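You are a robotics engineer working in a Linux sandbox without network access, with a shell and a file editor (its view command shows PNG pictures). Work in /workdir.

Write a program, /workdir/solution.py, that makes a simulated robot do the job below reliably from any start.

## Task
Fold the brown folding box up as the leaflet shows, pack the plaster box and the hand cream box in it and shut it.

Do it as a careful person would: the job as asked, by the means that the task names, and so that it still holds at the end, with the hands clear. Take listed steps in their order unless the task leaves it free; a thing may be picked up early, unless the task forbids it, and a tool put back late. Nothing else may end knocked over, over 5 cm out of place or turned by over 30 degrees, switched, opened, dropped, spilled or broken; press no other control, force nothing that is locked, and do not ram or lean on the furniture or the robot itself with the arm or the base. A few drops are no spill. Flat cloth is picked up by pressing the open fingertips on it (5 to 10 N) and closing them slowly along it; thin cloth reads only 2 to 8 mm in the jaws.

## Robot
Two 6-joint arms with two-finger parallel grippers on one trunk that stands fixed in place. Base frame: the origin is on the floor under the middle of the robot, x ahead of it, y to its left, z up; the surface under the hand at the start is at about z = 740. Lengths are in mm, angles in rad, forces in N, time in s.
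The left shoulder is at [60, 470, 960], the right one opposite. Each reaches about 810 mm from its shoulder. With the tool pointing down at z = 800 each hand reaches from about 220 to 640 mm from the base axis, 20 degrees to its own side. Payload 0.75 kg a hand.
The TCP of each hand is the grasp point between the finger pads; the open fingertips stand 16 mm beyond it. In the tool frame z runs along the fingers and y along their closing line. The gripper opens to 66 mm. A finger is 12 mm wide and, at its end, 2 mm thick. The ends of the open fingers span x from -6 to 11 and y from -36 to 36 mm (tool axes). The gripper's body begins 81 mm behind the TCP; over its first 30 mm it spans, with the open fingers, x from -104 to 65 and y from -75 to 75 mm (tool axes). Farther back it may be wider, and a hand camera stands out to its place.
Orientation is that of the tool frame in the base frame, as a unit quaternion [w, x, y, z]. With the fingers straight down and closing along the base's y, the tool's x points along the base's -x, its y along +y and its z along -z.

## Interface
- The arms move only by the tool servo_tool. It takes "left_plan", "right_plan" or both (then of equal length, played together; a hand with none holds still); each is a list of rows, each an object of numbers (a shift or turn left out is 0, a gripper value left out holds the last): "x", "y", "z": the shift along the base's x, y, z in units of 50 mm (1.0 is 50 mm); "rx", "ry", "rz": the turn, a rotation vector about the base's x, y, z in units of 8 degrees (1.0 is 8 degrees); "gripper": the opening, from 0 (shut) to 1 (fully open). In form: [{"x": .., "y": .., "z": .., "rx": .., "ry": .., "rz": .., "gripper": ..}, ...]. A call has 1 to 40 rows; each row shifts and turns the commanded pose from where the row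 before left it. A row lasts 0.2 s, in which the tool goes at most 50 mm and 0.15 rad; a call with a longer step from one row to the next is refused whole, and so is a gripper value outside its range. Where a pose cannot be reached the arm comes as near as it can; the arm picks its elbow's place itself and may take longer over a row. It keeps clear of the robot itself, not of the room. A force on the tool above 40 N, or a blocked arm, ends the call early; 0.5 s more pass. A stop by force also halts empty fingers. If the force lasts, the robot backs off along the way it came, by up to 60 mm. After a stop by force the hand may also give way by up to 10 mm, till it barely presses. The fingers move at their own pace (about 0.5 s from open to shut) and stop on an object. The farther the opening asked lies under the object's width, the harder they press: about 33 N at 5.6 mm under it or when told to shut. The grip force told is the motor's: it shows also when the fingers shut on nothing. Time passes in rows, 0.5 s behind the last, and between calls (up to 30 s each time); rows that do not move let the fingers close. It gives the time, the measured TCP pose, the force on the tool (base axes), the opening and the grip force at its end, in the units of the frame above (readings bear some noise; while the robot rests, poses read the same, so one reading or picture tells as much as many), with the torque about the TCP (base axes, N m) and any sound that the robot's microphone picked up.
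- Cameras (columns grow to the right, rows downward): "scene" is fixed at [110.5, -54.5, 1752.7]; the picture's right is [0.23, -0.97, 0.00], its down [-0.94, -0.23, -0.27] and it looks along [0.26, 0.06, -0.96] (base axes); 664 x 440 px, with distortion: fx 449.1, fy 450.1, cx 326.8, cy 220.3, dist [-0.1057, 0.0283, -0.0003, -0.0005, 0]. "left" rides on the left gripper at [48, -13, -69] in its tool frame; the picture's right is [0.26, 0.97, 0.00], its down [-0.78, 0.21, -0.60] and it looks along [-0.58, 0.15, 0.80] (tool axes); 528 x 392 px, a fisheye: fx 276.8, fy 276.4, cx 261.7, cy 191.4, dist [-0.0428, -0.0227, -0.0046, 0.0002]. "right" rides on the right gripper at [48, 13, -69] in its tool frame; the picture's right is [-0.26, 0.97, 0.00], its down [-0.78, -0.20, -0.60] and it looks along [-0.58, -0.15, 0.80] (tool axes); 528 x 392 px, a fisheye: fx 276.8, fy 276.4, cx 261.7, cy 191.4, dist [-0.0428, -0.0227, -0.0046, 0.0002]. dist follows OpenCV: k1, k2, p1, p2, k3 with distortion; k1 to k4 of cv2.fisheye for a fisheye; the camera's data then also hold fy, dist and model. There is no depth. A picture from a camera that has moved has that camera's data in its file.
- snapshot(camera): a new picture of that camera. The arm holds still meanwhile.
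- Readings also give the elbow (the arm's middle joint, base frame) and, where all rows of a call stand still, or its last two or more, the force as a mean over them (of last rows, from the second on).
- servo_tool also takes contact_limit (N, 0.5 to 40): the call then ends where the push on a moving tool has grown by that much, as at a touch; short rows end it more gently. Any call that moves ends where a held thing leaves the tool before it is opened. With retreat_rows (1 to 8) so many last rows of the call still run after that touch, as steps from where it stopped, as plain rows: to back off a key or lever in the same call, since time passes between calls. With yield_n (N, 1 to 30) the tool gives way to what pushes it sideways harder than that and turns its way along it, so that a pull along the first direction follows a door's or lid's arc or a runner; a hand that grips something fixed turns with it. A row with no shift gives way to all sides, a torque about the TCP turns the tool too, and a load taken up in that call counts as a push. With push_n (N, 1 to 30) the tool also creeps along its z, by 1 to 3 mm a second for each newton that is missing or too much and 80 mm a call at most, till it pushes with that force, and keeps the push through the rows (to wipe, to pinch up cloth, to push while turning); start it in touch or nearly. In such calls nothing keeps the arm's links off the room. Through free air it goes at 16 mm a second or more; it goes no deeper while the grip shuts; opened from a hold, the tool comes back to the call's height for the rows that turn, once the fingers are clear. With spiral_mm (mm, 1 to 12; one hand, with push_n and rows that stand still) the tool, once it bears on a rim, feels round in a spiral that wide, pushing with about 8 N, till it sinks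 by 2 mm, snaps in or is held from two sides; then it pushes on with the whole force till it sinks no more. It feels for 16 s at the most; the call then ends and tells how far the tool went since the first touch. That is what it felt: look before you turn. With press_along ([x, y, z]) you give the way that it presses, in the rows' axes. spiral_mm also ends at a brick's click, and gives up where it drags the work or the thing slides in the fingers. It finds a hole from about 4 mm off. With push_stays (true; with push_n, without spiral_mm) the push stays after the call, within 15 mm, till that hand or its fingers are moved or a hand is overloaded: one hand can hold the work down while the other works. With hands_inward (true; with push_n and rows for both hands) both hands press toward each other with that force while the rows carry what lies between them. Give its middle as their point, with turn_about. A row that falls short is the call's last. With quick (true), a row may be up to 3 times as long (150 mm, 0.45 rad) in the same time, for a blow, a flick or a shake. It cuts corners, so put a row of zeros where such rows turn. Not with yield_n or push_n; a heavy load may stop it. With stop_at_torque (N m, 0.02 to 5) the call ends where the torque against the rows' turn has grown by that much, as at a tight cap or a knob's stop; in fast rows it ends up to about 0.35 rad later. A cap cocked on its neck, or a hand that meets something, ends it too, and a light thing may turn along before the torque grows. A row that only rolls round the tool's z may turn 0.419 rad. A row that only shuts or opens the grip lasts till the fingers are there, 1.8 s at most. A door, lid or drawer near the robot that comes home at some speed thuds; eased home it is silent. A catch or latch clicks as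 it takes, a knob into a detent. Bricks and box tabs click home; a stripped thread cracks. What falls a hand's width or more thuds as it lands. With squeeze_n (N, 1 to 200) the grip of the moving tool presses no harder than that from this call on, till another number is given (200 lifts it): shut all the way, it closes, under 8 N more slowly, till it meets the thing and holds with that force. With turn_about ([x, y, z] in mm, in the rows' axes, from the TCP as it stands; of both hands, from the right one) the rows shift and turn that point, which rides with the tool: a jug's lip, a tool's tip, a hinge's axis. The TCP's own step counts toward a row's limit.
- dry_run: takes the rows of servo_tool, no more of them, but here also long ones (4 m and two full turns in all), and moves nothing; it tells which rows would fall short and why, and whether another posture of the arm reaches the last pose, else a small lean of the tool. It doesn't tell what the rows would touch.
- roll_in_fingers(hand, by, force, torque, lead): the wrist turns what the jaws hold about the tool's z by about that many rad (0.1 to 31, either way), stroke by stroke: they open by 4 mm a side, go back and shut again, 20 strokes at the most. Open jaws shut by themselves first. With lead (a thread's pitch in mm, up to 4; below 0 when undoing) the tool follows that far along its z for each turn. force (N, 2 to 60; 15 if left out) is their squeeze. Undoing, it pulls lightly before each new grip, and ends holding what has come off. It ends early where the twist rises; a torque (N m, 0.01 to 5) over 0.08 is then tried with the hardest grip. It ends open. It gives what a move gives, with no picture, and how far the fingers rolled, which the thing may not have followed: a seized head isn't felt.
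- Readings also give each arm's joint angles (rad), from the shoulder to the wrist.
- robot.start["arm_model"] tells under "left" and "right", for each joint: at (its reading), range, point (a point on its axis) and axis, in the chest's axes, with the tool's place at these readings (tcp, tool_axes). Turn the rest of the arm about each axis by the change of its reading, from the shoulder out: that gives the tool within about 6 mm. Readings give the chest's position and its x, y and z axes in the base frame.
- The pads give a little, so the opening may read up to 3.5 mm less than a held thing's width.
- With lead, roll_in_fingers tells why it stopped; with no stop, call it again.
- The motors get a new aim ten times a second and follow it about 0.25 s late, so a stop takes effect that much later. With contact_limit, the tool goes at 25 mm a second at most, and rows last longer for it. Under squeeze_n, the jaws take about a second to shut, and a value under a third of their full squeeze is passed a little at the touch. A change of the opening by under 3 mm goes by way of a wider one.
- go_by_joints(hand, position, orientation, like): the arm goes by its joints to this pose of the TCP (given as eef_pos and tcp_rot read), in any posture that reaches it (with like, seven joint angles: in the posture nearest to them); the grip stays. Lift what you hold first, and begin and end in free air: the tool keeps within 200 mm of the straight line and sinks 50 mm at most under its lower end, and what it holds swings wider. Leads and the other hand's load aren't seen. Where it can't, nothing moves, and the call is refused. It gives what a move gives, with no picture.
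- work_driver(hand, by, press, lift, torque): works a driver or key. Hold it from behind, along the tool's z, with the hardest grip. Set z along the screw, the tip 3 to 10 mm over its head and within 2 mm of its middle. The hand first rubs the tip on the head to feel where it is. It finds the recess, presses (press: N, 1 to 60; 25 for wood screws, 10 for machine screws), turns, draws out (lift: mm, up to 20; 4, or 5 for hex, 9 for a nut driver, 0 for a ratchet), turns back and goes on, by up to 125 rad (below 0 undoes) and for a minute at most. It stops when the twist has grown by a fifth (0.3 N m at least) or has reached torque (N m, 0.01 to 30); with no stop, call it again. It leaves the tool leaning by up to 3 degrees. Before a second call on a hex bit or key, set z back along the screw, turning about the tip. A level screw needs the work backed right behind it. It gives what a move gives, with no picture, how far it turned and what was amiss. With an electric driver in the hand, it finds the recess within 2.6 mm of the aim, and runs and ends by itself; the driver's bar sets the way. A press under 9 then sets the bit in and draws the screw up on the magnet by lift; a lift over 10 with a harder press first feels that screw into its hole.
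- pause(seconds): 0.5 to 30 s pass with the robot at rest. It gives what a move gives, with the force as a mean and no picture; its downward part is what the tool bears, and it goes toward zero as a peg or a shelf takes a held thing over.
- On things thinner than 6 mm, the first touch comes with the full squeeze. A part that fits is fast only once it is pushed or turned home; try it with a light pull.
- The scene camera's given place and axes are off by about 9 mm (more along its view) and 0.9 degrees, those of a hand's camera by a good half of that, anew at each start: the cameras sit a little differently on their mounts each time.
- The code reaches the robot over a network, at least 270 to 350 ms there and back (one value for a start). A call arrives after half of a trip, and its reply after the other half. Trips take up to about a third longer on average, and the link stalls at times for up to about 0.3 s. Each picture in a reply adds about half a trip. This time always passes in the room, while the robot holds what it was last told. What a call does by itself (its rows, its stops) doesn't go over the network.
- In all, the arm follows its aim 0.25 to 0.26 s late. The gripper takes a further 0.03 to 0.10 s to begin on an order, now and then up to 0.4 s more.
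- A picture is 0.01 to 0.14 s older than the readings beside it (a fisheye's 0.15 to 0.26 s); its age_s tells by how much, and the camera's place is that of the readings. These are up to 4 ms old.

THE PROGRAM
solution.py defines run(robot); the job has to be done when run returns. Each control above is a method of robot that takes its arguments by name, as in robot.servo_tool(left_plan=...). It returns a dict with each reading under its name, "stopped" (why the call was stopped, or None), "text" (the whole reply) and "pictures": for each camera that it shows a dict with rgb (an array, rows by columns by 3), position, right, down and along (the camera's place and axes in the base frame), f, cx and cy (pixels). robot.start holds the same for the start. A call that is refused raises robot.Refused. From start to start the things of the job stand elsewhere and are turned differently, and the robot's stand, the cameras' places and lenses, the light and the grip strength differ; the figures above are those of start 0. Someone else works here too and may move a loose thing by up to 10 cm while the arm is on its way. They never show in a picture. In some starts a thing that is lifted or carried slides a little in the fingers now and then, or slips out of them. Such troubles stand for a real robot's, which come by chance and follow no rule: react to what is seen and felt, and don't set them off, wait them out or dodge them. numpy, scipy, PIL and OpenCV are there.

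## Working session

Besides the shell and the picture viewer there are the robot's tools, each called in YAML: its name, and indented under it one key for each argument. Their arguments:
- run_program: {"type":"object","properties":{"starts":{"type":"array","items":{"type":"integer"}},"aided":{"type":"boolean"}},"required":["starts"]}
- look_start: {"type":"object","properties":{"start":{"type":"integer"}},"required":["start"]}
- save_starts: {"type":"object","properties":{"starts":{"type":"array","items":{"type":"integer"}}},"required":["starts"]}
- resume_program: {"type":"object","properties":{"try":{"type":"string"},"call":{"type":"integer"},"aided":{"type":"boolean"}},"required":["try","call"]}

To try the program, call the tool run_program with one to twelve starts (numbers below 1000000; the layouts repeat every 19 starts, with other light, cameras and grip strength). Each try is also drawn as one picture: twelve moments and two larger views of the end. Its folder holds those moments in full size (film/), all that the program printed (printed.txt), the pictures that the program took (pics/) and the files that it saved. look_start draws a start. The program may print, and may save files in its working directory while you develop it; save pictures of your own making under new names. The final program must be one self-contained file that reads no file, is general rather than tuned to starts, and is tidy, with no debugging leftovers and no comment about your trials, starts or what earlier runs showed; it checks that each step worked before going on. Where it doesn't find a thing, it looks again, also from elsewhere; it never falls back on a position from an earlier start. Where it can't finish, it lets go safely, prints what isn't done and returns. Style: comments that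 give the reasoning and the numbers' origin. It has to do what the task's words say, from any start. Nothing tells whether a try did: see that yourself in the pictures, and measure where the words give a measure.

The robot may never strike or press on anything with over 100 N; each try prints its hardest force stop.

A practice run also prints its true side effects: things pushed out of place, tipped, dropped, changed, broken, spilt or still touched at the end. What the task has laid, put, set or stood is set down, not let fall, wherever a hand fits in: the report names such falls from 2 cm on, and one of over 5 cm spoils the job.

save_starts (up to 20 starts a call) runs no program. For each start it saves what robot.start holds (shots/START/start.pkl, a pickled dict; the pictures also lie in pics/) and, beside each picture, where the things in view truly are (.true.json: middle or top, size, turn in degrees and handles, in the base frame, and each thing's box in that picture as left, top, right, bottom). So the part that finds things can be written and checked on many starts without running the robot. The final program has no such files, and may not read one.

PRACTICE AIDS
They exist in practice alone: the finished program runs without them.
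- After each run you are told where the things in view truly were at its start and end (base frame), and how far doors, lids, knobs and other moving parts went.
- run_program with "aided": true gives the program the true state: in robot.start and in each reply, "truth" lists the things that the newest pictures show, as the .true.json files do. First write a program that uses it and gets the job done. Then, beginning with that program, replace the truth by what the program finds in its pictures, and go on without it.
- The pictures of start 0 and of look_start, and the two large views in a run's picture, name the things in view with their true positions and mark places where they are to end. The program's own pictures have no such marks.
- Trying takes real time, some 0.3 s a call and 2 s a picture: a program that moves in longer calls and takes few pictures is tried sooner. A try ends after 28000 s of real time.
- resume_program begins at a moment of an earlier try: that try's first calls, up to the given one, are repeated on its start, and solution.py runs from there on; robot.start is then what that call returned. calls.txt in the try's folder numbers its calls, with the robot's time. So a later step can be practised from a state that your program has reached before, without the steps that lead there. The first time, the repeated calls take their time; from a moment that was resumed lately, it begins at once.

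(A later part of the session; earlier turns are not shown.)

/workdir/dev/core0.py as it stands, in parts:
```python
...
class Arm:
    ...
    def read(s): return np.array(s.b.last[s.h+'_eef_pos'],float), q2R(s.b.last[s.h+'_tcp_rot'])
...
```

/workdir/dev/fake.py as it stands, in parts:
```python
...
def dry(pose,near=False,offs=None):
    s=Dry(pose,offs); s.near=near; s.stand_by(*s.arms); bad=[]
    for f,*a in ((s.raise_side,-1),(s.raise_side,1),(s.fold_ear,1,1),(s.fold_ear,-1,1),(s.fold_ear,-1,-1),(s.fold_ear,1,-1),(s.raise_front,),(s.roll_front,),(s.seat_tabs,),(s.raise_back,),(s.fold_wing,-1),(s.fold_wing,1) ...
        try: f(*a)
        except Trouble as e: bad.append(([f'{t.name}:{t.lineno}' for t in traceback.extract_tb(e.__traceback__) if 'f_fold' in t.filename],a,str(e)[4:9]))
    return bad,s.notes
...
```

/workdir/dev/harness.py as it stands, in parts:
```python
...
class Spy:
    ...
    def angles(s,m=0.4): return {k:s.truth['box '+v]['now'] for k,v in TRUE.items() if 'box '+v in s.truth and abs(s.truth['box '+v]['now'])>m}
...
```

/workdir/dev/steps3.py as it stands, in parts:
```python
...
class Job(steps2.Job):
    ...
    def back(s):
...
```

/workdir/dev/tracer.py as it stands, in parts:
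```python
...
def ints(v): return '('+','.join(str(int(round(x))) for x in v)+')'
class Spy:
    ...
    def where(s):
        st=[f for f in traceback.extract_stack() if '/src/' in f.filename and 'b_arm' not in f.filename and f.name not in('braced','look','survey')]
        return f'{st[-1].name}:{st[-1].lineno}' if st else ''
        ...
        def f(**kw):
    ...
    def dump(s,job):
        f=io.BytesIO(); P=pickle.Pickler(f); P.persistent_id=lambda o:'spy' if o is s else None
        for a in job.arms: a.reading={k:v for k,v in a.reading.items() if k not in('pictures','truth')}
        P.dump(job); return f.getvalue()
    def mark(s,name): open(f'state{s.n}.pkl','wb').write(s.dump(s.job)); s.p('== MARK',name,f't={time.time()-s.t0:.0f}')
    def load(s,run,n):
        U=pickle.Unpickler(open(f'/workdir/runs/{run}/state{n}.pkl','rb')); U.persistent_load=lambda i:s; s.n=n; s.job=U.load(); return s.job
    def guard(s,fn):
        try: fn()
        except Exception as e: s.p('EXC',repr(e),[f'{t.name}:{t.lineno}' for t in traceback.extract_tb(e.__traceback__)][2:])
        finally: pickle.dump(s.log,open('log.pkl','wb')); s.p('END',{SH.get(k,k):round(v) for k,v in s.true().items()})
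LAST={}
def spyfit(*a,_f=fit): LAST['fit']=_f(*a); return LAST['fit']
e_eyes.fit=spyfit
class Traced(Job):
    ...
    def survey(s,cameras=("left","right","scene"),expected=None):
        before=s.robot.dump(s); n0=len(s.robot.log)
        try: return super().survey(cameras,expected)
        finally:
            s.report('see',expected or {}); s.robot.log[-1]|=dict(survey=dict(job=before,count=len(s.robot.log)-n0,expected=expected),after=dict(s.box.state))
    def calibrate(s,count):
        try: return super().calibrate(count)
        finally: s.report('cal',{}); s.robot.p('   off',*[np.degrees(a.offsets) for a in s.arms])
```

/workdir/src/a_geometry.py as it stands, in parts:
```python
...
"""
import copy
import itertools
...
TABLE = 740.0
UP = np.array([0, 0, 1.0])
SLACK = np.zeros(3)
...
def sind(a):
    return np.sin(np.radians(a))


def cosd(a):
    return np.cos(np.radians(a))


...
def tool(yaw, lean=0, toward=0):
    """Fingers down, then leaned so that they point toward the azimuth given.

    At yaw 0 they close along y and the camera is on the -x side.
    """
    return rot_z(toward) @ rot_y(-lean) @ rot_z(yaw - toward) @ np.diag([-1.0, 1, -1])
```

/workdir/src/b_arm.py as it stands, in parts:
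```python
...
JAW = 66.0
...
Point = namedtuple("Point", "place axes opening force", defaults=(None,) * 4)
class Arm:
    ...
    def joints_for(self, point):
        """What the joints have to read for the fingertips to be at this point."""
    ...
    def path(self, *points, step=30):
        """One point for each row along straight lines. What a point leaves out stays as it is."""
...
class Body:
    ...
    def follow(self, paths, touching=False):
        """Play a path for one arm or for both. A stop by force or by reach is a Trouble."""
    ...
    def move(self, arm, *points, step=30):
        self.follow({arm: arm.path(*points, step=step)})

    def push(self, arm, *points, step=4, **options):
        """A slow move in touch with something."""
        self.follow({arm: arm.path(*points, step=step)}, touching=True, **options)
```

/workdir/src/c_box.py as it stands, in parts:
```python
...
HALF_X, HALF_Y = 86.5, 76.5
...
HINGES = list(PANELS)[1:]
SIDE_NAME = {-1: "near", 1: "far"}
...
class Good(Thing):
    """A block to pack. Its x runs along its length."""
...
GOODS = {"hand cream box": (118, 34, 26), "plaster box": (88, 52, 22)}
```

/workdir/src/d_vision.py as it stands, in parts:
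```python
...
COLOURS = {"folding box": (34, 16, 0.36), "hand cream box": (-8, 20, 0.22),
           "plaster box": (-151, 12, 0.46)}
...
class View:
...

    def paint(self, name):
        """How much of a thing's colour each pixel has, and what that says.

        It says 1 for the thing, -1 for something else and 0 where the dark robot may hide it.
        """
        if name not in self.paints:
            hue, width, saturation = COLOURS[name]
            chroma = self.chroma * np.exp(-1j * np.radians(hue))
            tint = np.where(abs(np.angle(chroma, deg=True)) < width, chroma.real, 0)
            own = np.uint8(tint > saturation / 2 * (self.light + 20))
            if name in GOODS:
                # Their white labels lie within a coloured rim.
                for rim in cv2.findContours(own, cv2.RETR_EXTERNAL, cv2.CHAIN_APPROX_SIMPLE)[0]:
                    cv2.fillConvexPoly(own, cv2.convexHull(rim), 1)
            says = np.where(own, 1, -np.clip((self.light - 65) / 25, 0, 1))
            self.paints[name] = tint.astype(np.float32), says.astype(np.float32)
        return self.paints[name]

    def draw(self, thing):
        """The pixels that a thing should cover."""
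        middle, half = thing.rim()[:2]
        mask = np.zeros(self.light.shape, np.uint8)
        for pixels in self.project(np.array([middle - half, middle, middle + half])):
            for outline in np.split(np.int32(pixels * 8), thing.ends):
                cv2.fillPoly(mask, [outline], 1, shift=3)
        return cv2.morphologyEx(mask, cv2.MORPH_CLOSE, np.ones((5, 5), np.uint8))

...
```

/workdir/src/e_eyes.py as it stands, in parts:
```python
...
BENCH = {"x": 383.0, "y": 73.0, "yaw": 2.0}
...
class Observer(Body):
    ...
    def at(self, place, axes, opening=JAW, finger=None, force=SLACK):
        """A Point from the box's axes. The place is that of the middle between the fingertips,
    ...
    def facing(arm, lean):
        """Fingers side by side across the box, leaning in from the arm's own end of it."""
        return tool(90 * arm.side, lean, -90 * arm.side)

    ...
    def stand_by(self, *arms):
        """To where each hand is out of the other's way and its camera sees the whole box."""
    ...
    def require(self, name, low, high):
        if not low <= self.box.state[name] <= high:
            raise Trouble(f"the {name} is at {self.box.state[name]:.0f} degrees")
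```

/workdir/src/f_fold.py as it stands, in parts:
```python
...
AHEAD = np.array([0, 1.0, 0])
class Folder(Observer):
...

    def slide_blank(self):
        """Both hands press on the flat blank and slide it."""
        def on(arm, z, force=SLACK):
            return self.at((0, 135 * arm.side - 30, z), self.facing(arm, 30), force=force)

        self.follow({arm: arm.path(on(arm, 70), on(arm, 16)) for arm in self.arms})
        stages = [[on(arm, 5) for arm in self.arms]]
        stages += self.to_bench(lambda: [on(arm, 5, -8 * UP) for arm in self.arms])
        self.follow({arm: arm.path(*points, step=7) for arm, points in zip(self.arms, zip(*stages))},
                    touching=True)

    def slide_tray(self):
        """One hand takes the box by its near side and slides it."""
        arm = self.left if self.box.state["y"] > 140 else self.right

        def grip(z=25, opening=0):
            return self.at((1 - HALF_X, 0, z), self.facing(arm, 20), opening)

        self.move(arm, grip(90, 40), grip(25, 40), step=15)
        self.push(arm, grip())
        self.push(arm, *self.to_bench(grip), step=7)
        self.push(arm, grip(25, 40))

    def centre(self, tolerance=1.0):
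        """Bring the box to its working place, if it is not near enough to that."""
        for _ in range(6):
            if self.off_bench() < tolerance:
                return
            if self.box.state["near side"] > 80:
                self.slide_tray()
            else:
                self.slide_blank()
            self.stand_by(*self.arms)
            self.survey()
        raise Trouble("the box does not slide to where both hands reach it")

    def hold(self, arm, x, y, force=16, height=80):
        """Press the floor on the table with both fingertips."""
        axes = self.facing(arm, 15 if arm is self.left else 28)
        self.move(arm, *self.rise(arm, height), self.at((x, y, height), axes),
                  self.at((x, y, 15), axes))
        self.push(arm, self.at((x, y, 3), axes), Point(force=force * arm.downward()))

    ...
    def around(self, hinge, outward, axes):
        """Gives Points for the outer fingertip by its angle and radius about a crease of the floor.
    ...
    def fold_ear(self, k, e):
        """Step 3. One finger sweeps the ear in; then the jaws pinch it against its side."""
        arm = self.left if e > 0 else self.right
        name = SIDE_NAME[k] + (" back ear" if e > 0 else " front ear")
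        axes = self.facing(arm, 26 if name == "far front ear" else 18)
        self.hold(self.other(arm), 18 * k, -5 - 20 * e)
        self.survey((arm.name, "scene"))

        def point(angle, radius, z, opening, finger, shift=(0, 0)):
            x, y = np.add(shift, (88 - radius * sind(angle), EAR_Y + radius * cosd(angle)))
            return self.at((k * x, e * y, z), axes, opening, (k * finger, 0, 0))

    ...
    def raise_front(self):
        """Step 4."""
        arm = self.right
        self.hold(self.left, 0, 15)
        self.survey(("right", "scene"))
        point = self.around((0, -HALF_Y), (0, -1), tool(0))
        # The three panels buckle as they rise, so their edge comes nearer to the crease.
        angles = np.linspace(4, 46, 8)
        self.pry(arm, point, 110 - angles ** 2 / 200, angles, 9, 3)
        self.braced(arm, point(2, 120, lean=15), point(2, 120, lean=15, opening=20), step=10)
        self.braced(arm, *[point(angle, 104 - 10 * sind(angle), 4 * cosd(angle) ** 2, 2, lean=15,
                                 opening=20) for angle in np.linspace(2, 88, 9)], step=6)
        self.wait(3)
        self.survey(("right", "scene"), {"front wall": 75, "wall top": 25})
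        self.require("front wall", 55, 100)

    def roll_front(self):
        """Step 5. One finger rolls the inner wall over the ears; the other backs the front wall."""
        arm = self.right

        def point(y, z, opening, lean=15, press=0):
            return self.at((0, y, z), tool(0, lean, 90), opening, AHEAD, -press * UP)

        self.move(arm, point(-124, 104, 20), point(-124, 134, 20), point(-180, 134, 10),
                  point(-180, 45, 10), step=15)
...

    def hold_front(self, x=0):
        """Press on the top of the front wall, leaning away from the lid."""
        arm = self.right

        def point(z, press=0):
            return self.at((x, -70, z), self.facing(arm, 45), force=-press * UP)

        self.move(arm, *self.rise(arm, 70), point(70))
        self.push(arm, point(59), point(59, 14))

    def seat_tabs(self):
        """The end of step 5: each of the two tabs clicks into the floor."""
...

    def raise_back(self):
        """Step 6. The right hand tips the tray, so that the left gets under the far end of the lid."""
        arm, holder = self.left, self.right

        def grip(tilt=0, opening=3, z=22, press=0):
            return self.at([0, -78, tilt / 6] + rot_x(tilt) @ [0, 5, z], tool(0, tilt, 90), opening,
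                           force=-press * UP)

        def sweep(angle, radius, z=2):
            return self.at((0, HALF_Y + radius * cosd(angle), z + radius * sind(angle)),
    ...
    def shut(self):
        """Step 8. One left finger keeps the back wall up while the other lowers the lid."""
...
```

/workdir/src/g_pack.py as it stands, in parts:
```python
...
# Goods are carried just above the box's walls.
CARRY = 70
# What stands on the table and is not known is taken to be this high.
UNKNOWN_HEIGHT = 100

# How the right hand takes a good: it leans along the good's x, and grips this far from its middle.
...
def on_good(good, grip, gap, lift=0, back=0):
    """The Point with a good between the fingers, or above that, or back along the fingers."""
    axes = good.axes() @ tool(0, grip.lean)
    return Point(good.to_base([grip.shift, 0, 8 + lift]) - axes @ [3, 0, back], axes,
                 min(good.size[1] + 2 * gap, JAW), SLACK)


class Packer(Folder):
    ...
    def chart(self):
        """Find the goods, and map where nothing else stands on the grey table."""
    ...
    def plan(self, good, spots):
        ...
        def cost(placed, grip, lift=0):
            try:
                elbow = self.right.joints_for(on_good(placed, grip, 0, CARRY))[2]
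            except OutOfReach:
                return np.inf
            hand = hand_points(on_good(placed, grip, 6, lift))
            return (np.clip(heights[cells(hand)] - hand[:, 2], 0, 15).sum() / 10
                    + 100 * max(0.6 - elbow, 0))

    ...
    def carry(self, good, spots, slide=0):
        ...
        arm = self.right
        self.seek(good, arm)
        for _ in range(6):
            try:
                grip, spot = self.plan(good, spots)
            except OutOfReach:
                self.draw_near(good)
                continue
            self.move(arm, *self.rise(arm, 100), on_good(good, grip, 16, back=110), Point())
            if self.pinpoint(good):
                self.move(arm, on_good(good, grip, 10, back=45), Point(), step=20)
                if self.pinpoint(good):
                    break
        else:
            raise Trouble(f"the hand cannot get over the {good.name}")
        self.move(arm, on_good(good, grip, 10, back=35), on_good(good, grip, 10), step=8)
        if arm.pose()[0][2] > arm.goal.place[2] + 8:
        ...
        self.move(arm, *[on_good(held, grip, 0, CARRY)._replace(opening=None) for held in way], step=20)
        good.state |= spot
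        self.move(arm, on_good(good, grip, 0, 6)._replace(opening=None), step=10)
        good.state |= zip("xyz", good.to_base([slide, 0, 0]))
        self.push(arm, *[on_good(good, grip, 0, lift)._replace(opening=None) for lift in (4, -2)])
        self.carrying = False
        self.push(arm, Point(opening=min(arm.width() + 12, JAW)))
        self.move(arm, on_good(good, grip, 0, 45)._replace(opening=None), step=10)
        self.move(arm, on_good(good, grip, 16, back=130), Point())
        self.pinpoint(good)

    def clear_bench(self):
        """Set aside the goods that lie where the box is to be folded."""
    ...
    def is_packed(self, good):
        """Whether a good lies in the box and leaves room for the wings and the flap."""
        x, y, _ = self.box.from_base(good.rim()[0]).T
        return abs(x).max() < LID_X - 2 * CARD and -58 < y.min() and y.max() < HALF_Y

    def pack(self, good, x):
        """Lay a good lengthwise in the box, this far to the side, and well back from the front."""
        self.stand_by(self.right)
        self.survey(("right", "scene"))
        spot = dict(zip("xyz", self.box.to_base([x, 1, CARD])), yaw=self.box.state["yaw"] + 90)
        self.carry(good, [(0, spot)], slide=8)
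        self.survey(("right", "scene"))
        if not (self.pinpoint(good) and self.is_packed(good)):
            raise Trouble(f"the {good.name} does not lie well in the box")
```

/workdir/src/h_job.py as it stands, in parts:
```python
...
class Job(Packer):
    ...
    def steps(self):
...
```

View /workdir/tmp/a.png

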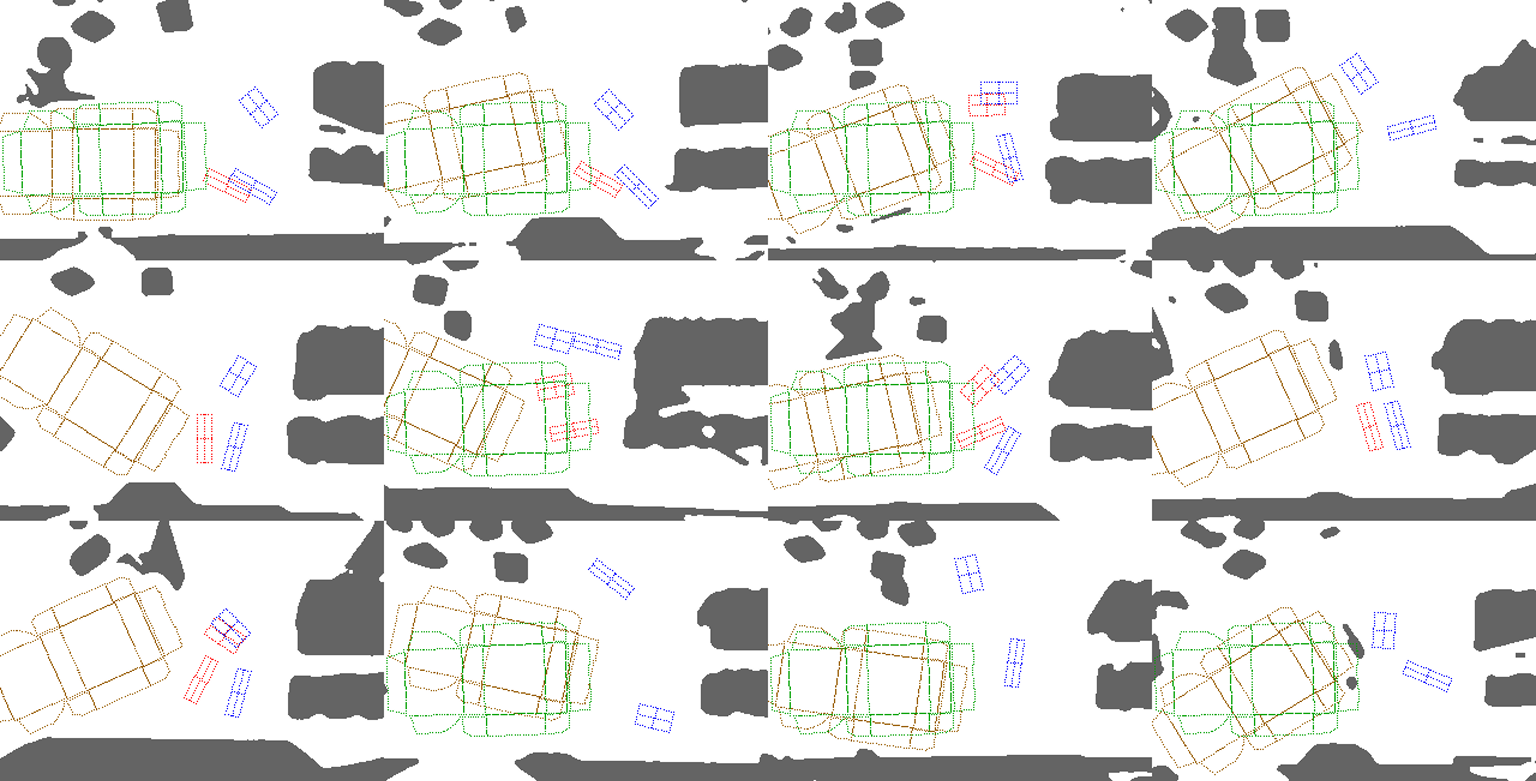

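```bash
cd /workdir; python3 - <<'E'
p='src/f_fold.py'; s=open(p).read()
s=s.replace('''        """Both hands press on the flat blank and slide it."""
        def on(arm, z, force=SLACK):
            return self.at((0, 135 * arm.side - 30, z), self.facing(arm, 30), force=force)
''','''        """Both hands press on the flat blank and slide it. The right one leans to reach it."""
        heading = 45 - self.box.state["yaw"] / 2
        axes = {self.left: tool(0), self.right: tool(heading, 30, heading)}

        def on(arm, z, force=SLACK):
            return self.at((0, 140 * arm.side - 20, z), axes[arm], 40, force=force)
''')
open(p,'w').write(s)
p='src/g_pack.py'; s=open(p).read()
s=s.replace('''                elbow = self.right.joints_for(on_good(placed, grip, 0, CARRY))[2]
''','''                elbow = min(self.right.joints_for(on_good(placed, grip, 0, *above))[2]
                            for above in ((CARRY, 0), (0, HOVER)))
''').replace("back=110","back=HOVER").replace("back=130","back=HOVER").replace("CARRY = 70\n","CARRY = 70\n# From this far back along the fingers, the hand's camera sees all of a good.\nHOVER = 110\n")
open(p,'w').write(s)
p='dev/tracer.py'; s=open(p).read()
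s=s.replace("e_eyes.fit=spyfit","import g_pack; e_eyes.fit=g_pack.fit=spyfit")
s+='''    def gerr(s,g):
        t=s.robot.T.get(g.name)
        return np.r_[g.state['x']-t['centre'][0],g.state['y']-t['centre'][1],(g.state['yaw']-t['yaw']+90)%180-90] if t else ints([g.state[k] for k in BENCH])
    def pinpoint(s,g):
        before=s.robot.dump(s); n=len(s.robot.log); r=super().pinpoint(g); ok,m,sd=LAST['fit']; s.robot.log[n]|=dict(pin=dict(job=before,name=g.name,after=dict(g.state)))
        s.robot.p('   pin',r,s.gerr(g),f'{ok[0]}/{m[0]}',sd); return r
    def seek(s,t,a):
        super().seek(t,a)
        if t is not s.box: s.robot.p('   seek',t.name[:4],s.gerr(t))
    def plan(s,g,spots):
        r=super().plan(g,spots); s.robot.p('   plan',g.name[:4],round(g.state['yaw']),ints(r[0]),ints([r[1][k] for k in BENCH])); return r
'''
open(p,'w').write(s)
E
cd dev; python3 t19.py 0 2 3 7 8 9 10 12 13 14 16 18; cd ..; cat > solution.py <<'E'
import sys; sys.path.insert(0,'/workdir/dev')
from tracer import *
def run(robot):
    s=Spy(robot); s.guard(lambda:main(s))
def main(spy):
    s=spy.load('068_start0',299); s.box.state|={'z':TABLE,'back wall':34,'lid':20}
    s.goods=[Good(n,z) for n,z in GOODS.items()]; s.bare=np.zeros(PLAN.shape[:2],np.uint8); s.stand_by(s.right); s.chart()
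    for _,f,*a in s.steps()[-3:]:
        f(*a); spy.mark(f.__name__)
E
```

```text
0  | hand 80 l10 s0 to (313,-232,75) 0.8s | hand 75 l10 s0 | plas -44 l25 s0 {'slide_blank:38 pitch': 0.18, 'stand_by:62 pitch': 0.18}
2  | hand 140 l10 s0 | plas -12 l25 s0 {'slide_blank:38 pitch': 0.16, 'stand_by:62 pitch': 0.16}
3  | hand 232 l15 s-24 | plas 16 l25 s0 {'slide_blank:38 pitch': 0.12, 'stand_by:62 pitch': 0.18, 'carry:140 roll': 3.01, 'carry:142 roll': 3.01, 'carry:147 roll': 3.01, 'carry:150 roll': 3.01, 'carry:154 roll': 3.01, 'carry:156 roll': -2.9}
7  | hand 128 l10 s0 | plas 84 l25 s0 {'slide_blank:35 pitch': 0.09, 'slide_blank:35 jump': 0.57, 'slide_blank:38 pitch': 0.14, 'slide_blank:38 jump': 0.36, 'stand_by:62 pitch': 0.19}
8  | hand 0 l10 s0 to (313,-187,-15) 0.0s | hand 165 l10 s0 | plas 148 l25 s0 {'slide_blank:38 pitch': 0.18}
9  | hand -32 l10 s0 | plas 12 l25 s0 {'slide_blank:35 pitch': 0.12, 'slide_blank:38 pitch': 0.13, 'stand_by:62 pitch': 0.19}
10  | hand 100 l10 s0 to (565,-133,75) 0.1s | plas 100 l30 s-18 to (583,-25,75) 0.3s | hand 75 l10 s0 | plas 75 l30 s-18 {'slide_blank:38 pitch': 0.17, 'stand_by:62 pitch': 0.17}
12  | hand 16 l10 s0 to (367,-214,15) 0.1s | hand 15 l10 s0 | plas 12 l25 s0 {}
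13  | hand -28 l10 s0 to (349,-196,-15) 0.0s | plas 56 l10 s0 to (511,-178,45) 0.0s | hand 165 l10 s0 | plas 45 l25 s0 {}
14  | hand 36 l10 s0 | plas 92 l25 s0 {'slide_blank:35 pitch': 0.17, 'slide_blank:38 pitch': 0.14, 'slide_blank:38 jump': 0.36, 'stand_by:62 pitch': 0.19}
16  | hand 12 l10 s0 | plas 84 l25 s0 {'slide_blank:35 pitch': 0.07, 'slide_blank:38 pitch': 0.12, 'stand_by:62 pitch': 0.18, 'carry:147 pitch': 0.2, 'carry:150 pitch': 0.2}
18  | hand 68 l10 s0 | plas -4 l20 s0 {}
```

resume_program:
  try: "068_start0"
  call: 299
  aided: true

```text
start 0: the program ran to its end; ended at 900 s after 75 calls; force stops 0; side effects: none; picture: runs/069_start0/film.png
truly, at the start (base frame, mm): brown folding box middle [420.0, 70.0, 741.0], turned 11.0 degrees; plaster box middle [569.0, -234.0, 751.0], turned 138.0 degrees; brown folding box inside top [420.0, 72.0, 743.0], turned 11.0 degrees; hand cream box middle [347.0, -199.0, 753.0], turned -101.0 degrees; brown folding box left back ear middle [290.0, 149.0, 741.0], turned to 0.0 degrees (shut 90.0, open 0.0); brown folding box left side middle [309.0, 48.0, 741.0], turned to -0.0 degrees (shut 90.0, open 0.0); brown folding box back wall middle [400.0, 172.0, 741.0], turned to -0.0 degrees (shut 90.0, open 0.0); brown folding box left lid wing middle [280.0, 251.0, 741.0], turned to 0.0 degrees (shut 90.0, open 0.0); brown folding box lid middle [381.0, 268.0, 741.0], turned to 0.0 degrees (shut 90.0, open 0.0); brown folding box left front ear middle [329.0, -52.0, 741.0], turned to -0.0 degrees (shut 90.0, open 0.0); brown folding box inner wall middle [452.0, -89.0, 741.0], turned to -0.0 degrees (shut 90.0, open 0.0); brown folding box front wall middle [440.0, -31.0, 741.0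], turned to -0.0 degrees (shut 90.0, open 0.0); brown folding box right back ear middle [511.0, 193.0, 741.0], turned to 0.0 degrees (shut 90.0, open 0.0); brown folding box wall top middle [446.0, -60.0, 741.0], turned to -0.0 degrees (shut 90.0, open 0.0); brown folding box right side middle [531.0, 92.0, 741.0], turned to -0.0 degrees (shut 90.0, open 0.0); yellow-taped parcel middle [338.0, -435.0, 761.0], turned -93.0 degrees
truly, at the end (base frame, mm): brown folding box middle [399.0, 62.0, 742.0], turned 5.0 degrees; plaster box middle [427.0, 76.0, 754.0], turned -86.0 degrees; brown folding box inside top [399.0, 64.0, 743.0], turned 5.0 degrees; hand cream box middle [360.0, 68.0, 756.0], turned -85.0 degrees; brown folding box lid flap middle [382.0, 257.0, 908.0], turned to 56.4 degrees (shut 90.0, open 0.0); brown folding box left lid wing middle [305.0, 202.0, 844.0], turned to 89.5 degrees (shut 90.0, open 0.0); brown folding box lid middle [385.0, 224.0, 830.0], turned to 19.9 degrees (shut 90.0, open 0.0); brown folding box right lid wing middle [467.0, 216.0, 844.0], turned to 93.2 degrees (shut 90.0, open 0.0); yellow-taped parcel middle [338.0, -435.0, 761.0], turned -93.0 degrees; brown folding box left back ear middle [336.0, 131.0, 768.0], turned to 88.9 degrees (shut 90.0, open 0.0); brown folding box back wall middle [391.0, 160.0, 757.0], turned to 34.3 degrees (shut 90.0, open 0.0); orange-taped parcel middle [338.0, -528.0, 766.0], turned -87.0 degrees; brown folding box right back ear middle [450.0, 141.0, 768.0], turned to 87.8 degrees (shut 90.0, open 0.0); brown folding box left side middle [313.0, 55.0, 768.0], turned to 90.2 degrees (shut 90.0, open 0.0); purple-taped parcel middle [338.0, -621.0, 763.0], turned -91.0 degrees; brown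 folding box right side middle [486.0, 70.0, 768.0], turned to 90.2 degrees (shut 90.0, open 0.0)
truly, parts that move: brown folding box left back ear turns from 90 (shut) to 0 (open) degrees: 0 at the start, 0 to 89.1 on the way, 88.9 at the end; brown folding box left side turns from 90 (shut) to 0 (open) degrees: -0 at the start, -0 to 90.3 on the way, 90.2 at the end; brown folding box back wall turns from 90 (shut) to 0 (open) degrees: -0 at the start, -0 to 48 on the way, 34.3 at the end; brown folding box left lid wing turns from 90 (shut) to 0 (open) degrees: 0 at the start, -0.3 to 150.6 on the way, 89.5 at the end; brown folding box lid turns from 90 (shut) to 0 (open) degrees: 0 at the start, 0 to 26.6 on the way, 19.9 at the end; brown folding box left front ear turns from 90 (shut) to 0 (open) degrees: -0 at the start, -0 to 89.6 on the way, 89.6 at the end; brown folding box inner wall turns from 90 (shut) to 0 (open) degrees: -0 at the start, -0 to 86.8 on the way, 84.2 at the end; brown folding box front wall turns from 90 (shut) to 0 (open) degrees: -0 at the start, -0 to 89.7 on the way, 89.5 at the end
```

```bash
cd /workdir; W=170 dev/lg 069
```

```text
## /workdir/runs/069_start0
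300 stand_by:62 R(0,-117,128) e(0,0,0) F(2,2,-1) w64 front=90 top=95 inner=84 back=34 lid=20 flap=56 NS=90 NFE=90 NBE=89 NW=90 FS=90 FBE=88 FW=93 box(399,63,5,0) cream(34
301    seek hand [-1.  0.  1.]
303 overlook:66 R(-152,-251,279) e(0,-1,-1) F(2,1,0) w64 
305    seek plas [2. 2. 2.]
307 overlook:66 R(-152,-249,283) e(0,0,3) F(0,-1,-1) w64 
312    see err [-2.7 -0.6  0.8] 56/59 243/247
313    seek hand [-1. -3.  1.]
313    plan hand 80 (10,0) (359,60,96)
314 carry:140 R(-82,-273,117) e(-1,1,0) F(3,1,0) w64 
315    pin True [-0.4  0.4  0.6] 100/100 [0.2 0.5 0.3]
316 carry:142 R(-77,-259,53) e(0,0,0) F(0,-1,1) w54 
317    pin True [-0.6  0.8  0.6] 95/95 [0.1 0.4 0.2]
318 carry:147 R(-77,-252,9) e(-1,0,0) F(-2,-1,1) w54 
319 carry:150 R(-76,-251,8) e(0,0,0) F(-3,-2,3) w32 g33 
320 carry:154 R(-75,-252,78) e(0,-1,0) F(0,0,-3) w32 g33 cream(346,-199,83,-102,0)
321 carry:156 R(-38,4,80) e(0,0,-1) F(-4,-5,0) w32 g33 cream(360,59,84,-85,0)
322 carry:158 R(-39,4,16) e(-1,0,-1) F(1,1,2) w32 g33 cream(360,59,20,-85,0)
323 carry:160 R(-38,12,12) e(0,1,2) F(1,-1,5) w32 g33 cream(360,68,16,-85,0)
324 carry:162 R(-39,12,10) e(-1,1,0) F(-2,-4,0) w44 
325 carry:163 R(-38,12,58) e(0,0,2) F(0,-1,-2) w44 
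326 carry:164 R(-40,-8,120) e(-2,-1,0) F(3,5,-1) 
327    pin True [-1.9 -0.3  0.4] 10/10 [0.8 7.5 1.5]
329    see err [-2.3 -0.9  0.6] 83/129 206/214
330    pin True [-2.  -0.3  0.3] 20/20 [0.6 7.1 0.9]
330 == MARK pack t=35
333    see err [-2.7 -1.   0.5] 57/61 244/248
335 overlook:66 R(-151,-248,280) e(0,1,0) F(2,3,0) 
337    seek plas [2. 2. 2.]
337    plan plas -40 (25,0) (423,65,96)
338 carry:140 R(115,-277,109) e(0,1,0) F(-4,-3,0) 
339    pin True [-0.7  3.4  1.2] 92/95 [0.3 0.3 0.4]
340 carry:142 R(132,-295,51) e(0,1,1) F(-3,-2,0) 
341    pin True [-0.4  4.1  1.1] 69/75 [0.2 0.3 0.4]
342 carry:147 R(145,-308,11) e(0,1,1) F(-4,-3,2) 
343 carry:150 R(147,-308,10) e(1,1,1) F(-2,-1,1) w49 g33 
344 carry:154 R(146,-310,79) e(1,-1,0) F(-1,0,-2) w49 g33 plaster(570,-234,80,138,0)
345 carry:156 R(26,4,82) e(-1,0,0) F(-5,-5,0) w49 g33 plaster(424,66,78,-86,3)
346 carry:158 R(27,3,21) e(0,0,3) F(-4,-4,4) w49 g33 plaster(425,65,16,-85,3)
347 carry:160 R(30,13,20) e(3,2,10) F(-4,-6,6) w49 g33 plaster(427,76,16,-86,2)
348 carry:162 R(28,13,10) e(1,1,0) F(-4,-3,1) w62 
349 carry:163 R(28,12,59) e(1,0,2) F(0,0,-2) w62 
350 carry:164 R(26,-35,112) e(-1,-1,0) F(5,3,0) w65 
353 overlook:66 R(-150,-249,280) e(1,-1,0) F(2,3,0) w65 
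356 overlook:66 R(-133,-69,281) e(0,0,1) F(-1,-3,-1) w65 
359 overlook:66 R(-169,-427,279) e(-1,1,-1) F(2,2,1) w65 
361    seek plas [-3.  1. -2.]
361    pin False [-3.  1. -2.] 6/6 [2.8 7.8 4.1]
363    see err [-3.4 -1.7  0.5] 67/76 262/265
366 overlook:66 R(-148,-250,280) e(2,-1,0) F(-2,-2,-1) w65 
369 overlook:66 R(-132,-71,281) e(1,-1,1) F(-2,-4,-1) w65 
372 overlook:66 R(-166,-428,279) e(1,0,-1) F(2,1,1) w65 
374    seek plas [-3.  1.  2.]
374    pin False [-3.  1.  2.] 0/11 [8. 8. 8.]
374 EXC Trouble('the plaster box does not lie well in the box') ['main:9', 'pack:203']
374 END {'front': 90, 'top': 95, 'inner': 84, 'back': 34, 'lid': 20, 'flap': 56, 'NS': 90, 'NFE': 90, 'NBE': 89, 'NW': 90, 'FS': 90, 'FBE': 88, 'FW': 93, 'x': 399, 'y': 6
```

```bash
cd /workdir/dev; RAW=1 S=0.75 python3 sheet.py 069_start0 305 327 341 351 352 355
```

```text
(no output)
```

View /workdir/tmp/a.png

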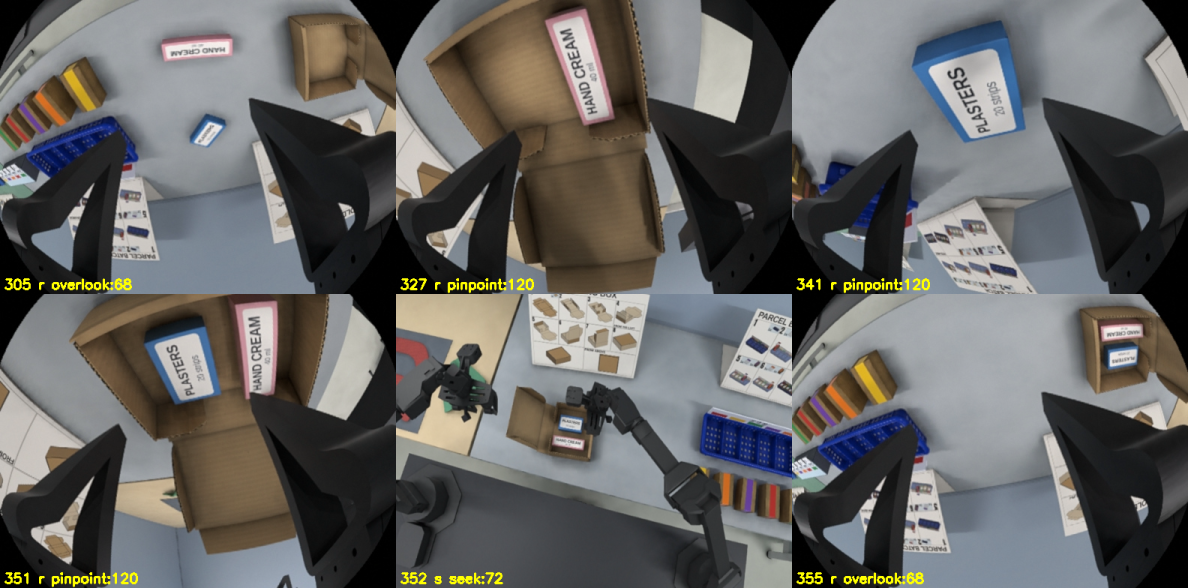

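```bash
cd /workdir; python3 - <<'E'
p='src/d_vision.py'; s=open(p).read()
old=s[s.index("    def paint(self, name):"):s.index("    def draw(self")]
new='''    def tint(self, name):
        """How much of a thing's colour each pixel has, and which pixels show the thing."""
        hue, width, saturation = COLOURS[name]
        chroma = self.chroma * np.exp(-1j * np.radians(hue))
        tint = np.float32(np.where(abs(np.angle(chroma, deg=True)) < width, chroma.real, 0))
        own = np.uint8(tint > saturation / 2 * (self.light + 20))
        if name in GOODS:
            # Their white labels lie within a coloured rim.
            for rim in cv2.findContours(own, cv2.RETR_EXTERNAL, cv2.CHAIN_APPROX_SIMPLE)[0]:
                cv2.fillConvexPoly(own, cv2.convexHull(rim), 1)
        return tint, own

    def paint(self, name):
        """A thing's tint, and what each pixel says of it.

        It says 1 for the thing, -1 for something else and 0 where the black robot may hide it.
        """
        if name not in self.paints:
            tint, own = self.tint(name)
            other = np.clip((self.light - 65) / 25, 0, 1)
            if name in GOODS:
                other[self.tint("folding box")[1] > 0] = 1
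            else:
                other[sum(self.tint(good)[1] for good in GOODS) > 0] = 0
            self.paints[name] = tint, np.float32(np.where(own, 1, -other))
        return self.paints[name]

'''
open(p,'w').write(s.replace(old,new))

p='src/g_pack.py'; s=open(p).read()
s=s.replace("if not (self.pinpoint(good) and self.is_packed(good)):","if not self.is_packed(good):")
s=s.replace('''                elbow = min(self.right.joints_for(on_good(placed, grip, 0, *above))[2]
                            for above in ((CARRY, 0), (0, HOVER)))
''','''                q = np.array([self.right.joints_for(on_good(placed, grip, 0, *above))
                              for above in ((CARRY, 0), (0, HOVER))])
''').replace("+ 100 * max(0.6 - elbow, 0))","+ 100 * max(0.6 - q[:, 2].min(), abs(q[:, 5]).max() - 2.6, 0))")
open(p,'w').write(s)

p='src/f_fold.py'; s=open(p).read()
s=s.replace("axes = {self.left: tool(0), self","axes = {self.left: tool(0, 15, 180), self")
old=s[s.index("    def roll_front(self):"):s.index("    def hold_front(")]
new='''    def astride(self, y, z, opening, lean=15, finger=AHEAD):
        """A Point with the fingers in line across the front wall."""
        return self.at((0, y, z), tool(0, lean, 90), opening, finger)

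    def roll_front(self):
        """Step 5. One finger rolls the inner wall over the ears; the other backs the front wall."""
        arm, point = self.right, self.astride
        if self.box.state["wall top"] + self.box.state["inner wall"] < 60:
            self.move(arm, point(-180, 134, 10), point(-180, 45, 10), step=15)
            self.push(arm, point(-119, 72, 10), point(-82, 86, 10), step=6)
            for angle, opening in ((30, 25), (60, 42), (90, 52)):
                self.push(arm, point(-74 + 36 * sind(angle), 53 + 36 * cosd(angle), opening), step=8)
        else:
            # It has been rolled before and has sprung out again.
            self.move(arm, *[point(-140, z, JAW, 45, -AHEAD) for z in (100, 33)], step=15)
            self.push(arm, point(-78, 36, JAW, 45, -AHEAD))
        self.push(arm, point(-40, 41, 48), step=8)
        # The box is let go, so that it centres itself between the closing fingers.
        self.move(self.left, Point(force=SLACK), self.at((0, 65, 85), self.facing(self.left, 15)))
        self.stand_by(self.left)
        self.heard = ""
        # The tabs scrape over the floor. They jam unless the grip is low and the tray hangs in it.
        for stage in ((-42, 30, 40, 8), (-46, 20, 36, 2), (-52, 11, 27, 2), (-58, 12, 20, 3),
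                      (-62, 15, 15, 4), (-69, 18, 2, 4)):
            self.push(arm, point(*stage), step=8)

    def pinch_front(self):
        """Squeeze the rolled wall again and again, until the tabs are over their slots."""
        arm, point = self.right, self.astride
        for _ in range(6):
            if arm.width() > 9.5:
                opening = arm.width() + 4
                self.push(arm, point(opening / 2 - 75, 14, opening, 2), Point(),
                          point(opening / 2 - 75, 9, opening, 2))
                self.push(arm, point(-69, 14, 2, 3), Point())
        self.push(arm, point(-69, 10, 2, 2))
        opening = 26 if arm.width() < 12 else JAW
        self.move(arm, *[point(opening / 2 - 73, z, opening, 2) for z in (12, 14, 16, 110)], step=10)
        self.stand_by(arm)
        self.box.state |= {"wall top": 82, "inner wall": 97}
        self.box.state |= {name: 90 for name in HINGES if name.endswith(("side", "ear"))}
        self.survey(expected={"front wall": 90})
        self.require("front wall", 82, 98)

'''
s=s.replace(old,new)
s=s.replace('''        self.require("front wall", 55, 100)
''','''        self.move(arm, self.astride(-124, 104, 20), self.astride(-124, 134, 20), step=15)
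        self.require("front wall", 55, 100)
''')
s=s.replace('''        self.hold(self.left, 0, 15)
        self.survey(("right", "scene"))
        point = self.around((0, -HALF_Y)''','''        point = self.around((0, -HALF_Y)''')
s=s.replace('''    def raise_back(self):
''','''    def fold_front(self):
        """Steps 4 and 5, from wherever they have got to."""
        if self.box.state["front wall"] < 80:
            self.hold(self.left, 0, 15)
            self.survey(("right", "scene"))
            if self.box.state["front wall"] < 30:
                self.raise_front()
            self.roll_front()
        else:
            self.move(self.right, self.astride(-60, 90, 26, 2), self.astride(-60, 14, 26, 2), step=15)
        self.pinch_front()
        self.seat_tabs()

    def raise_back(self):
''')
open(p,'w').write(s)
E
cat > src/h_job.py <<'E'
from g_pack import *
# ---------------------------------------------------------------- the job

TRIES = 4
# What a step is called, what does it, and the creases that a failed try may have left anywhere.
Step = namedtuple("Step", "words action arguments creases", defaults=((), ()))


class Job(Packer):
    """The steps in their order, each tried again if it fails."""

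    def steps(self):
        cream, plaster = self.goods
        lid = ("back wall", "lid", "flap")
        steps = [Step("lay the blank out", self.prepare)]
        for k, name in SIDE_NAME.items():
            steps.append(Step(f"raise the {name} side", self.raise_side, (k,),
                              (name + " side", name + " front ear", name + " back ear")))
        for k, e in ((1, 1), (-1, 1), (-1, -1), (1, -1)):
            ear = f"{SIDE_NAME[k]} {END_NAME[e]} ear"
            steps.append(Step(f"fold the {ear} in", self.fold_ear, (k, e),
                              (ear, SIDE_NAME[k] + " side")))
        steps.append(Step("fold and lock the front wall", self.fold_front, (),
                          ("front wall", "wall top", "inner wall")))
        steps.append(Step("raise the back wall", self.raise_back, (), lid))
        for k, name in SIDE_NAME.items():
            steps.append(Step(f"fold the {name} wing in", self.fold_wing, (k,), (*lid, name + " wing")))
        return steps + [Step("fold the flap in", self.fold_flap, (), lid),
                        Step("pack the hand cream box", self.pack, (cream, -38)),
                        Step("pack the plaster box", self.pack, (plaster, 27)),
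                        Step("shut the lid", self.shut, (), lid)]

    def prepare(self):
        """Calibrate roughly, make room, bring the blank to its working place and calibrate there."""
        self.calibrate(4)
        self.chart()
        self.clear_bench()
        self.survey(("scene",))
        self.centre(0.4)
        self.calibrate(8)
        self.stand_by(*self.arms)

    def let_go(self):
        """Set down what is carried, stop pressing, open the fingers and draw both hands back."""
        for arm in self.arms:
            with contextlib.suppress(Trouble):
                if self.carrying and arm is self.right and arm.width() > 18:
                    self.push(arm, Point(np.r_[arm.goal.place[:2], TABLE + 8]), step=8)
            if arm is self.right:
                self.carrying = False
            with contextlib.suppress(Trouble):
                self.push(arm, Point(opening=max(arm.width() + 10, 30) if arm.width() < 56 else JAW,
                                     force=SLACK))
                self.push(arm, Point(arm.goal.place - 90 * arm.goal.axes[:, 2]), step=10)

    def attempt(self, step, first):
        for tried in range(TRIES):
            try:
                if tried and not first:
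                    self.stand_by(*self.arms)
                    self.survey(expected={name: self.box.state[name] for name in step.creases})
                if not first:
                    self.centre()
                step.action(*step.arguments)
                return True
            except Trouble as trouble:
                print(f"Trying to {step.words}: {trouble}.")
                self.let_go()
        return False

    def work(self):
        steps = self.steps()
        for i, step in enumerate(steps):
            if not self.attempt(step, i == 0):
                print("Not done: " + "; ".join(step.words for step in steps[i:]) + ".")
                return
        print("The box is folded, packed and shut.")


def run(robot):
    Job(robot).work()
E
sed -i 's/^import copy$/import contextlib\nimport copy/' src/a_geometry.py
sed -i 's/^SIDE_NAME = .*/&\nEND_NAME = {-1: "front", 1: "back"}/' src/c_box.py
python3 - <<'E'
p='/workdir/src/f_fold.py'; s=open(p).read()
s=s.replace('name = SIDE_NAME[k] + (" back ear" if e > 0 else " front ear")','name = f"{SIDE_NAME[k]} {END_NAME[e]} ear"')
s=s.replace('''        arm = self.left
        self.move(arm, grip(angles[0], approach, opening))
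''','''        arm = self.left
        if not self.right.goal.force.any():
            self.hold_front()
        self.move(arm, grip(angles[0], approach, opening))
''')
s=s.replace("        self.move(arm, grip(90, 40), grip(25, 40), step=15)","        self.stand_by(*self.arms)\n        self.move(arm, grip(90, 40), grip(25, 40), step=15)")
open(p,'w').write(s)
p='/workdir/dev/tracer.py'; s=open(p).read()
s+='''    def let_go(s):
        e=sys.exception(); s.robot.p('TROUBLE',repr(e)[:120],[f'{t.name}:{t.lineno}' for t in traceback.extract_tb(e.__traceback__) if 'b_arm' not in t.filename and '/src/' in t.filename][1:]); s.troubles=getattr(s,'troubles',0)+1
        if s.troubles>MAXT[0]: raise SystemError('enough')
        super().let_go()
    def go(s,first=0,last=99):
        for i,st in list(enumerate(s.steps()))[first:last+1]:
            if not s.attempt(st,i==0): return s.robot.p('GAVE UP',st.words)
            s.robot.mark(f'{i} {st.words}')
MAXT=[5]
'''
open(p,'w').write(s)
E
cat > dev/sm <<'E'
#!/bin/bash
# sm run : one-line summaries: troubles, last mark, end state
for d in /workdir/runs/$1*; do echo "## $(basename $d) $(grep MARK $d/log.txt | tail -1 | sed 's/== MARK//')"; grep -E "TROUBLE|EXC|GAVE" $d/log.txt | sed 's/TROUBLE //; s/ (the readings.*\[/ [/' | cut -c1-${W:-170}; [ -n "$E" ] && grep END $d/log.txt | tr -d "':,"; done; true
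E
chmod +x dev/sm; cat > solution.py <<'E'
import sys; sys.path.insert(0,'/workdir/dev')
from tracer import *
def run(robot):
    spy=Spy(robot); spy.guard(lambda:Traced(spy).go())
E
cp solution.py tmp/sol_full.py; cd dev; sed -i 's/(s.raise_front,),(s.roll_front,),(s.seat_tabs,)/(s.fold_front,)/' fake.py; python3 -c "
from fake import *
print(dry(BENCH,True))"; python3 t19.py 2 7 10 16
```

```text
([], {'roll_front:214 near': (11, 'Leye'), 'roll_front:219 near': (11, 'Leye')})
2  | hand 140 l10 s0 | plas -12 l25 s0 {'slide_blank:38 pitch': 0.16, 'stand_by:62 pitch': 0.16}
7  | hand 128 l10 s0 | plas 84 l25 s0 {'slide_blank:35 pitch': 0.09, 'slide_blank:35 jump': 0.57, 'slide_blank:38 pitch': 0.14, 'slide_blank:38 jump': 0.36, 'stand_by:62 pitch': 0.19}
10  | hand 100 l10 s0 to (565,-133,75) 0.1s | plas 100 l30 s-18 to (583,-25,75) 0.4s | hand 75 l10 s0 | plas 75 l30 s-18 {'slide_blank:38 pitch': 0.17, 'stand_by:62 pitch': 0.17}
16  | hand 12 l10 s0 | plas 84 l25 s0 {'slide_blank:35 pitch': 0.07, 'slide_blank:38 pitch': 0.12, 'stand_by:62 pitch': 0.18, 'carry:147 pitch': 0.2, 'carry:150 pitch': 0.2}
```

```bash
cd /workdir; python3 - <<'E'
p='/workdir/src/f_fold.py'; s=open(p).read()
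old=s[s.index("    def slide_blank"):s.index("        self.follow({arm: arm.path(on(arm, 70)")]
new='''    def slide_blank(self):
        """Both hands press on the flat blank and slide it. They lean as far as their reach needs."""
        def on(arm, z, force=SLACK):
            return self.at((0, 140 * arm.side - 20, z), axes[arm], 40, force=force)

        axes = dict.fromkeys(self.arms, tool(0))
        for arm in self.arms:
            distance = np.linalg.norm((on(arm, 0).place - arm.shoulder)[:2])
            axes[arm] = tool(0, max(distance - 560, 0) / 3.6, -50 * arm.side - self.box.state["yaw"])
'''
open(p,'w').write(s.replace(old,new))
E
cd dev; python3 t19.py 2 7 8 10 13 16
```

```text
2  | hand 140 l10 s0 | plas -12 l25 s0 {}
7  | hand 128 l10 s0 | plas 84 l25 s0 {}
8  | hand 0 l10 s0 to (313,-187,-15) 0.1s | hand 165 l10 s0 | plas 148 l25 s0 {}
10  | hand 100 l10 s0 to (565,-133,75) 0.1s | plas 100 l30 s-18 to (583,-25,75) 0.4s | hand 75 l10 s0 | plas 75 l30 s-18 {}
13  | hand -28 l10 s0 to (349,-196,-15) 0.0s | plas 56 l10 s0 to (511,-178,45) 0.0s | hand 165 l10 s0 | plas 45 l25 s0 {}
16  | hand 12 l10 s0 | plas 84 l25 s0 {'carry:147 pitch': 0.2, 'carry:150 pitch': 0.2}
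```

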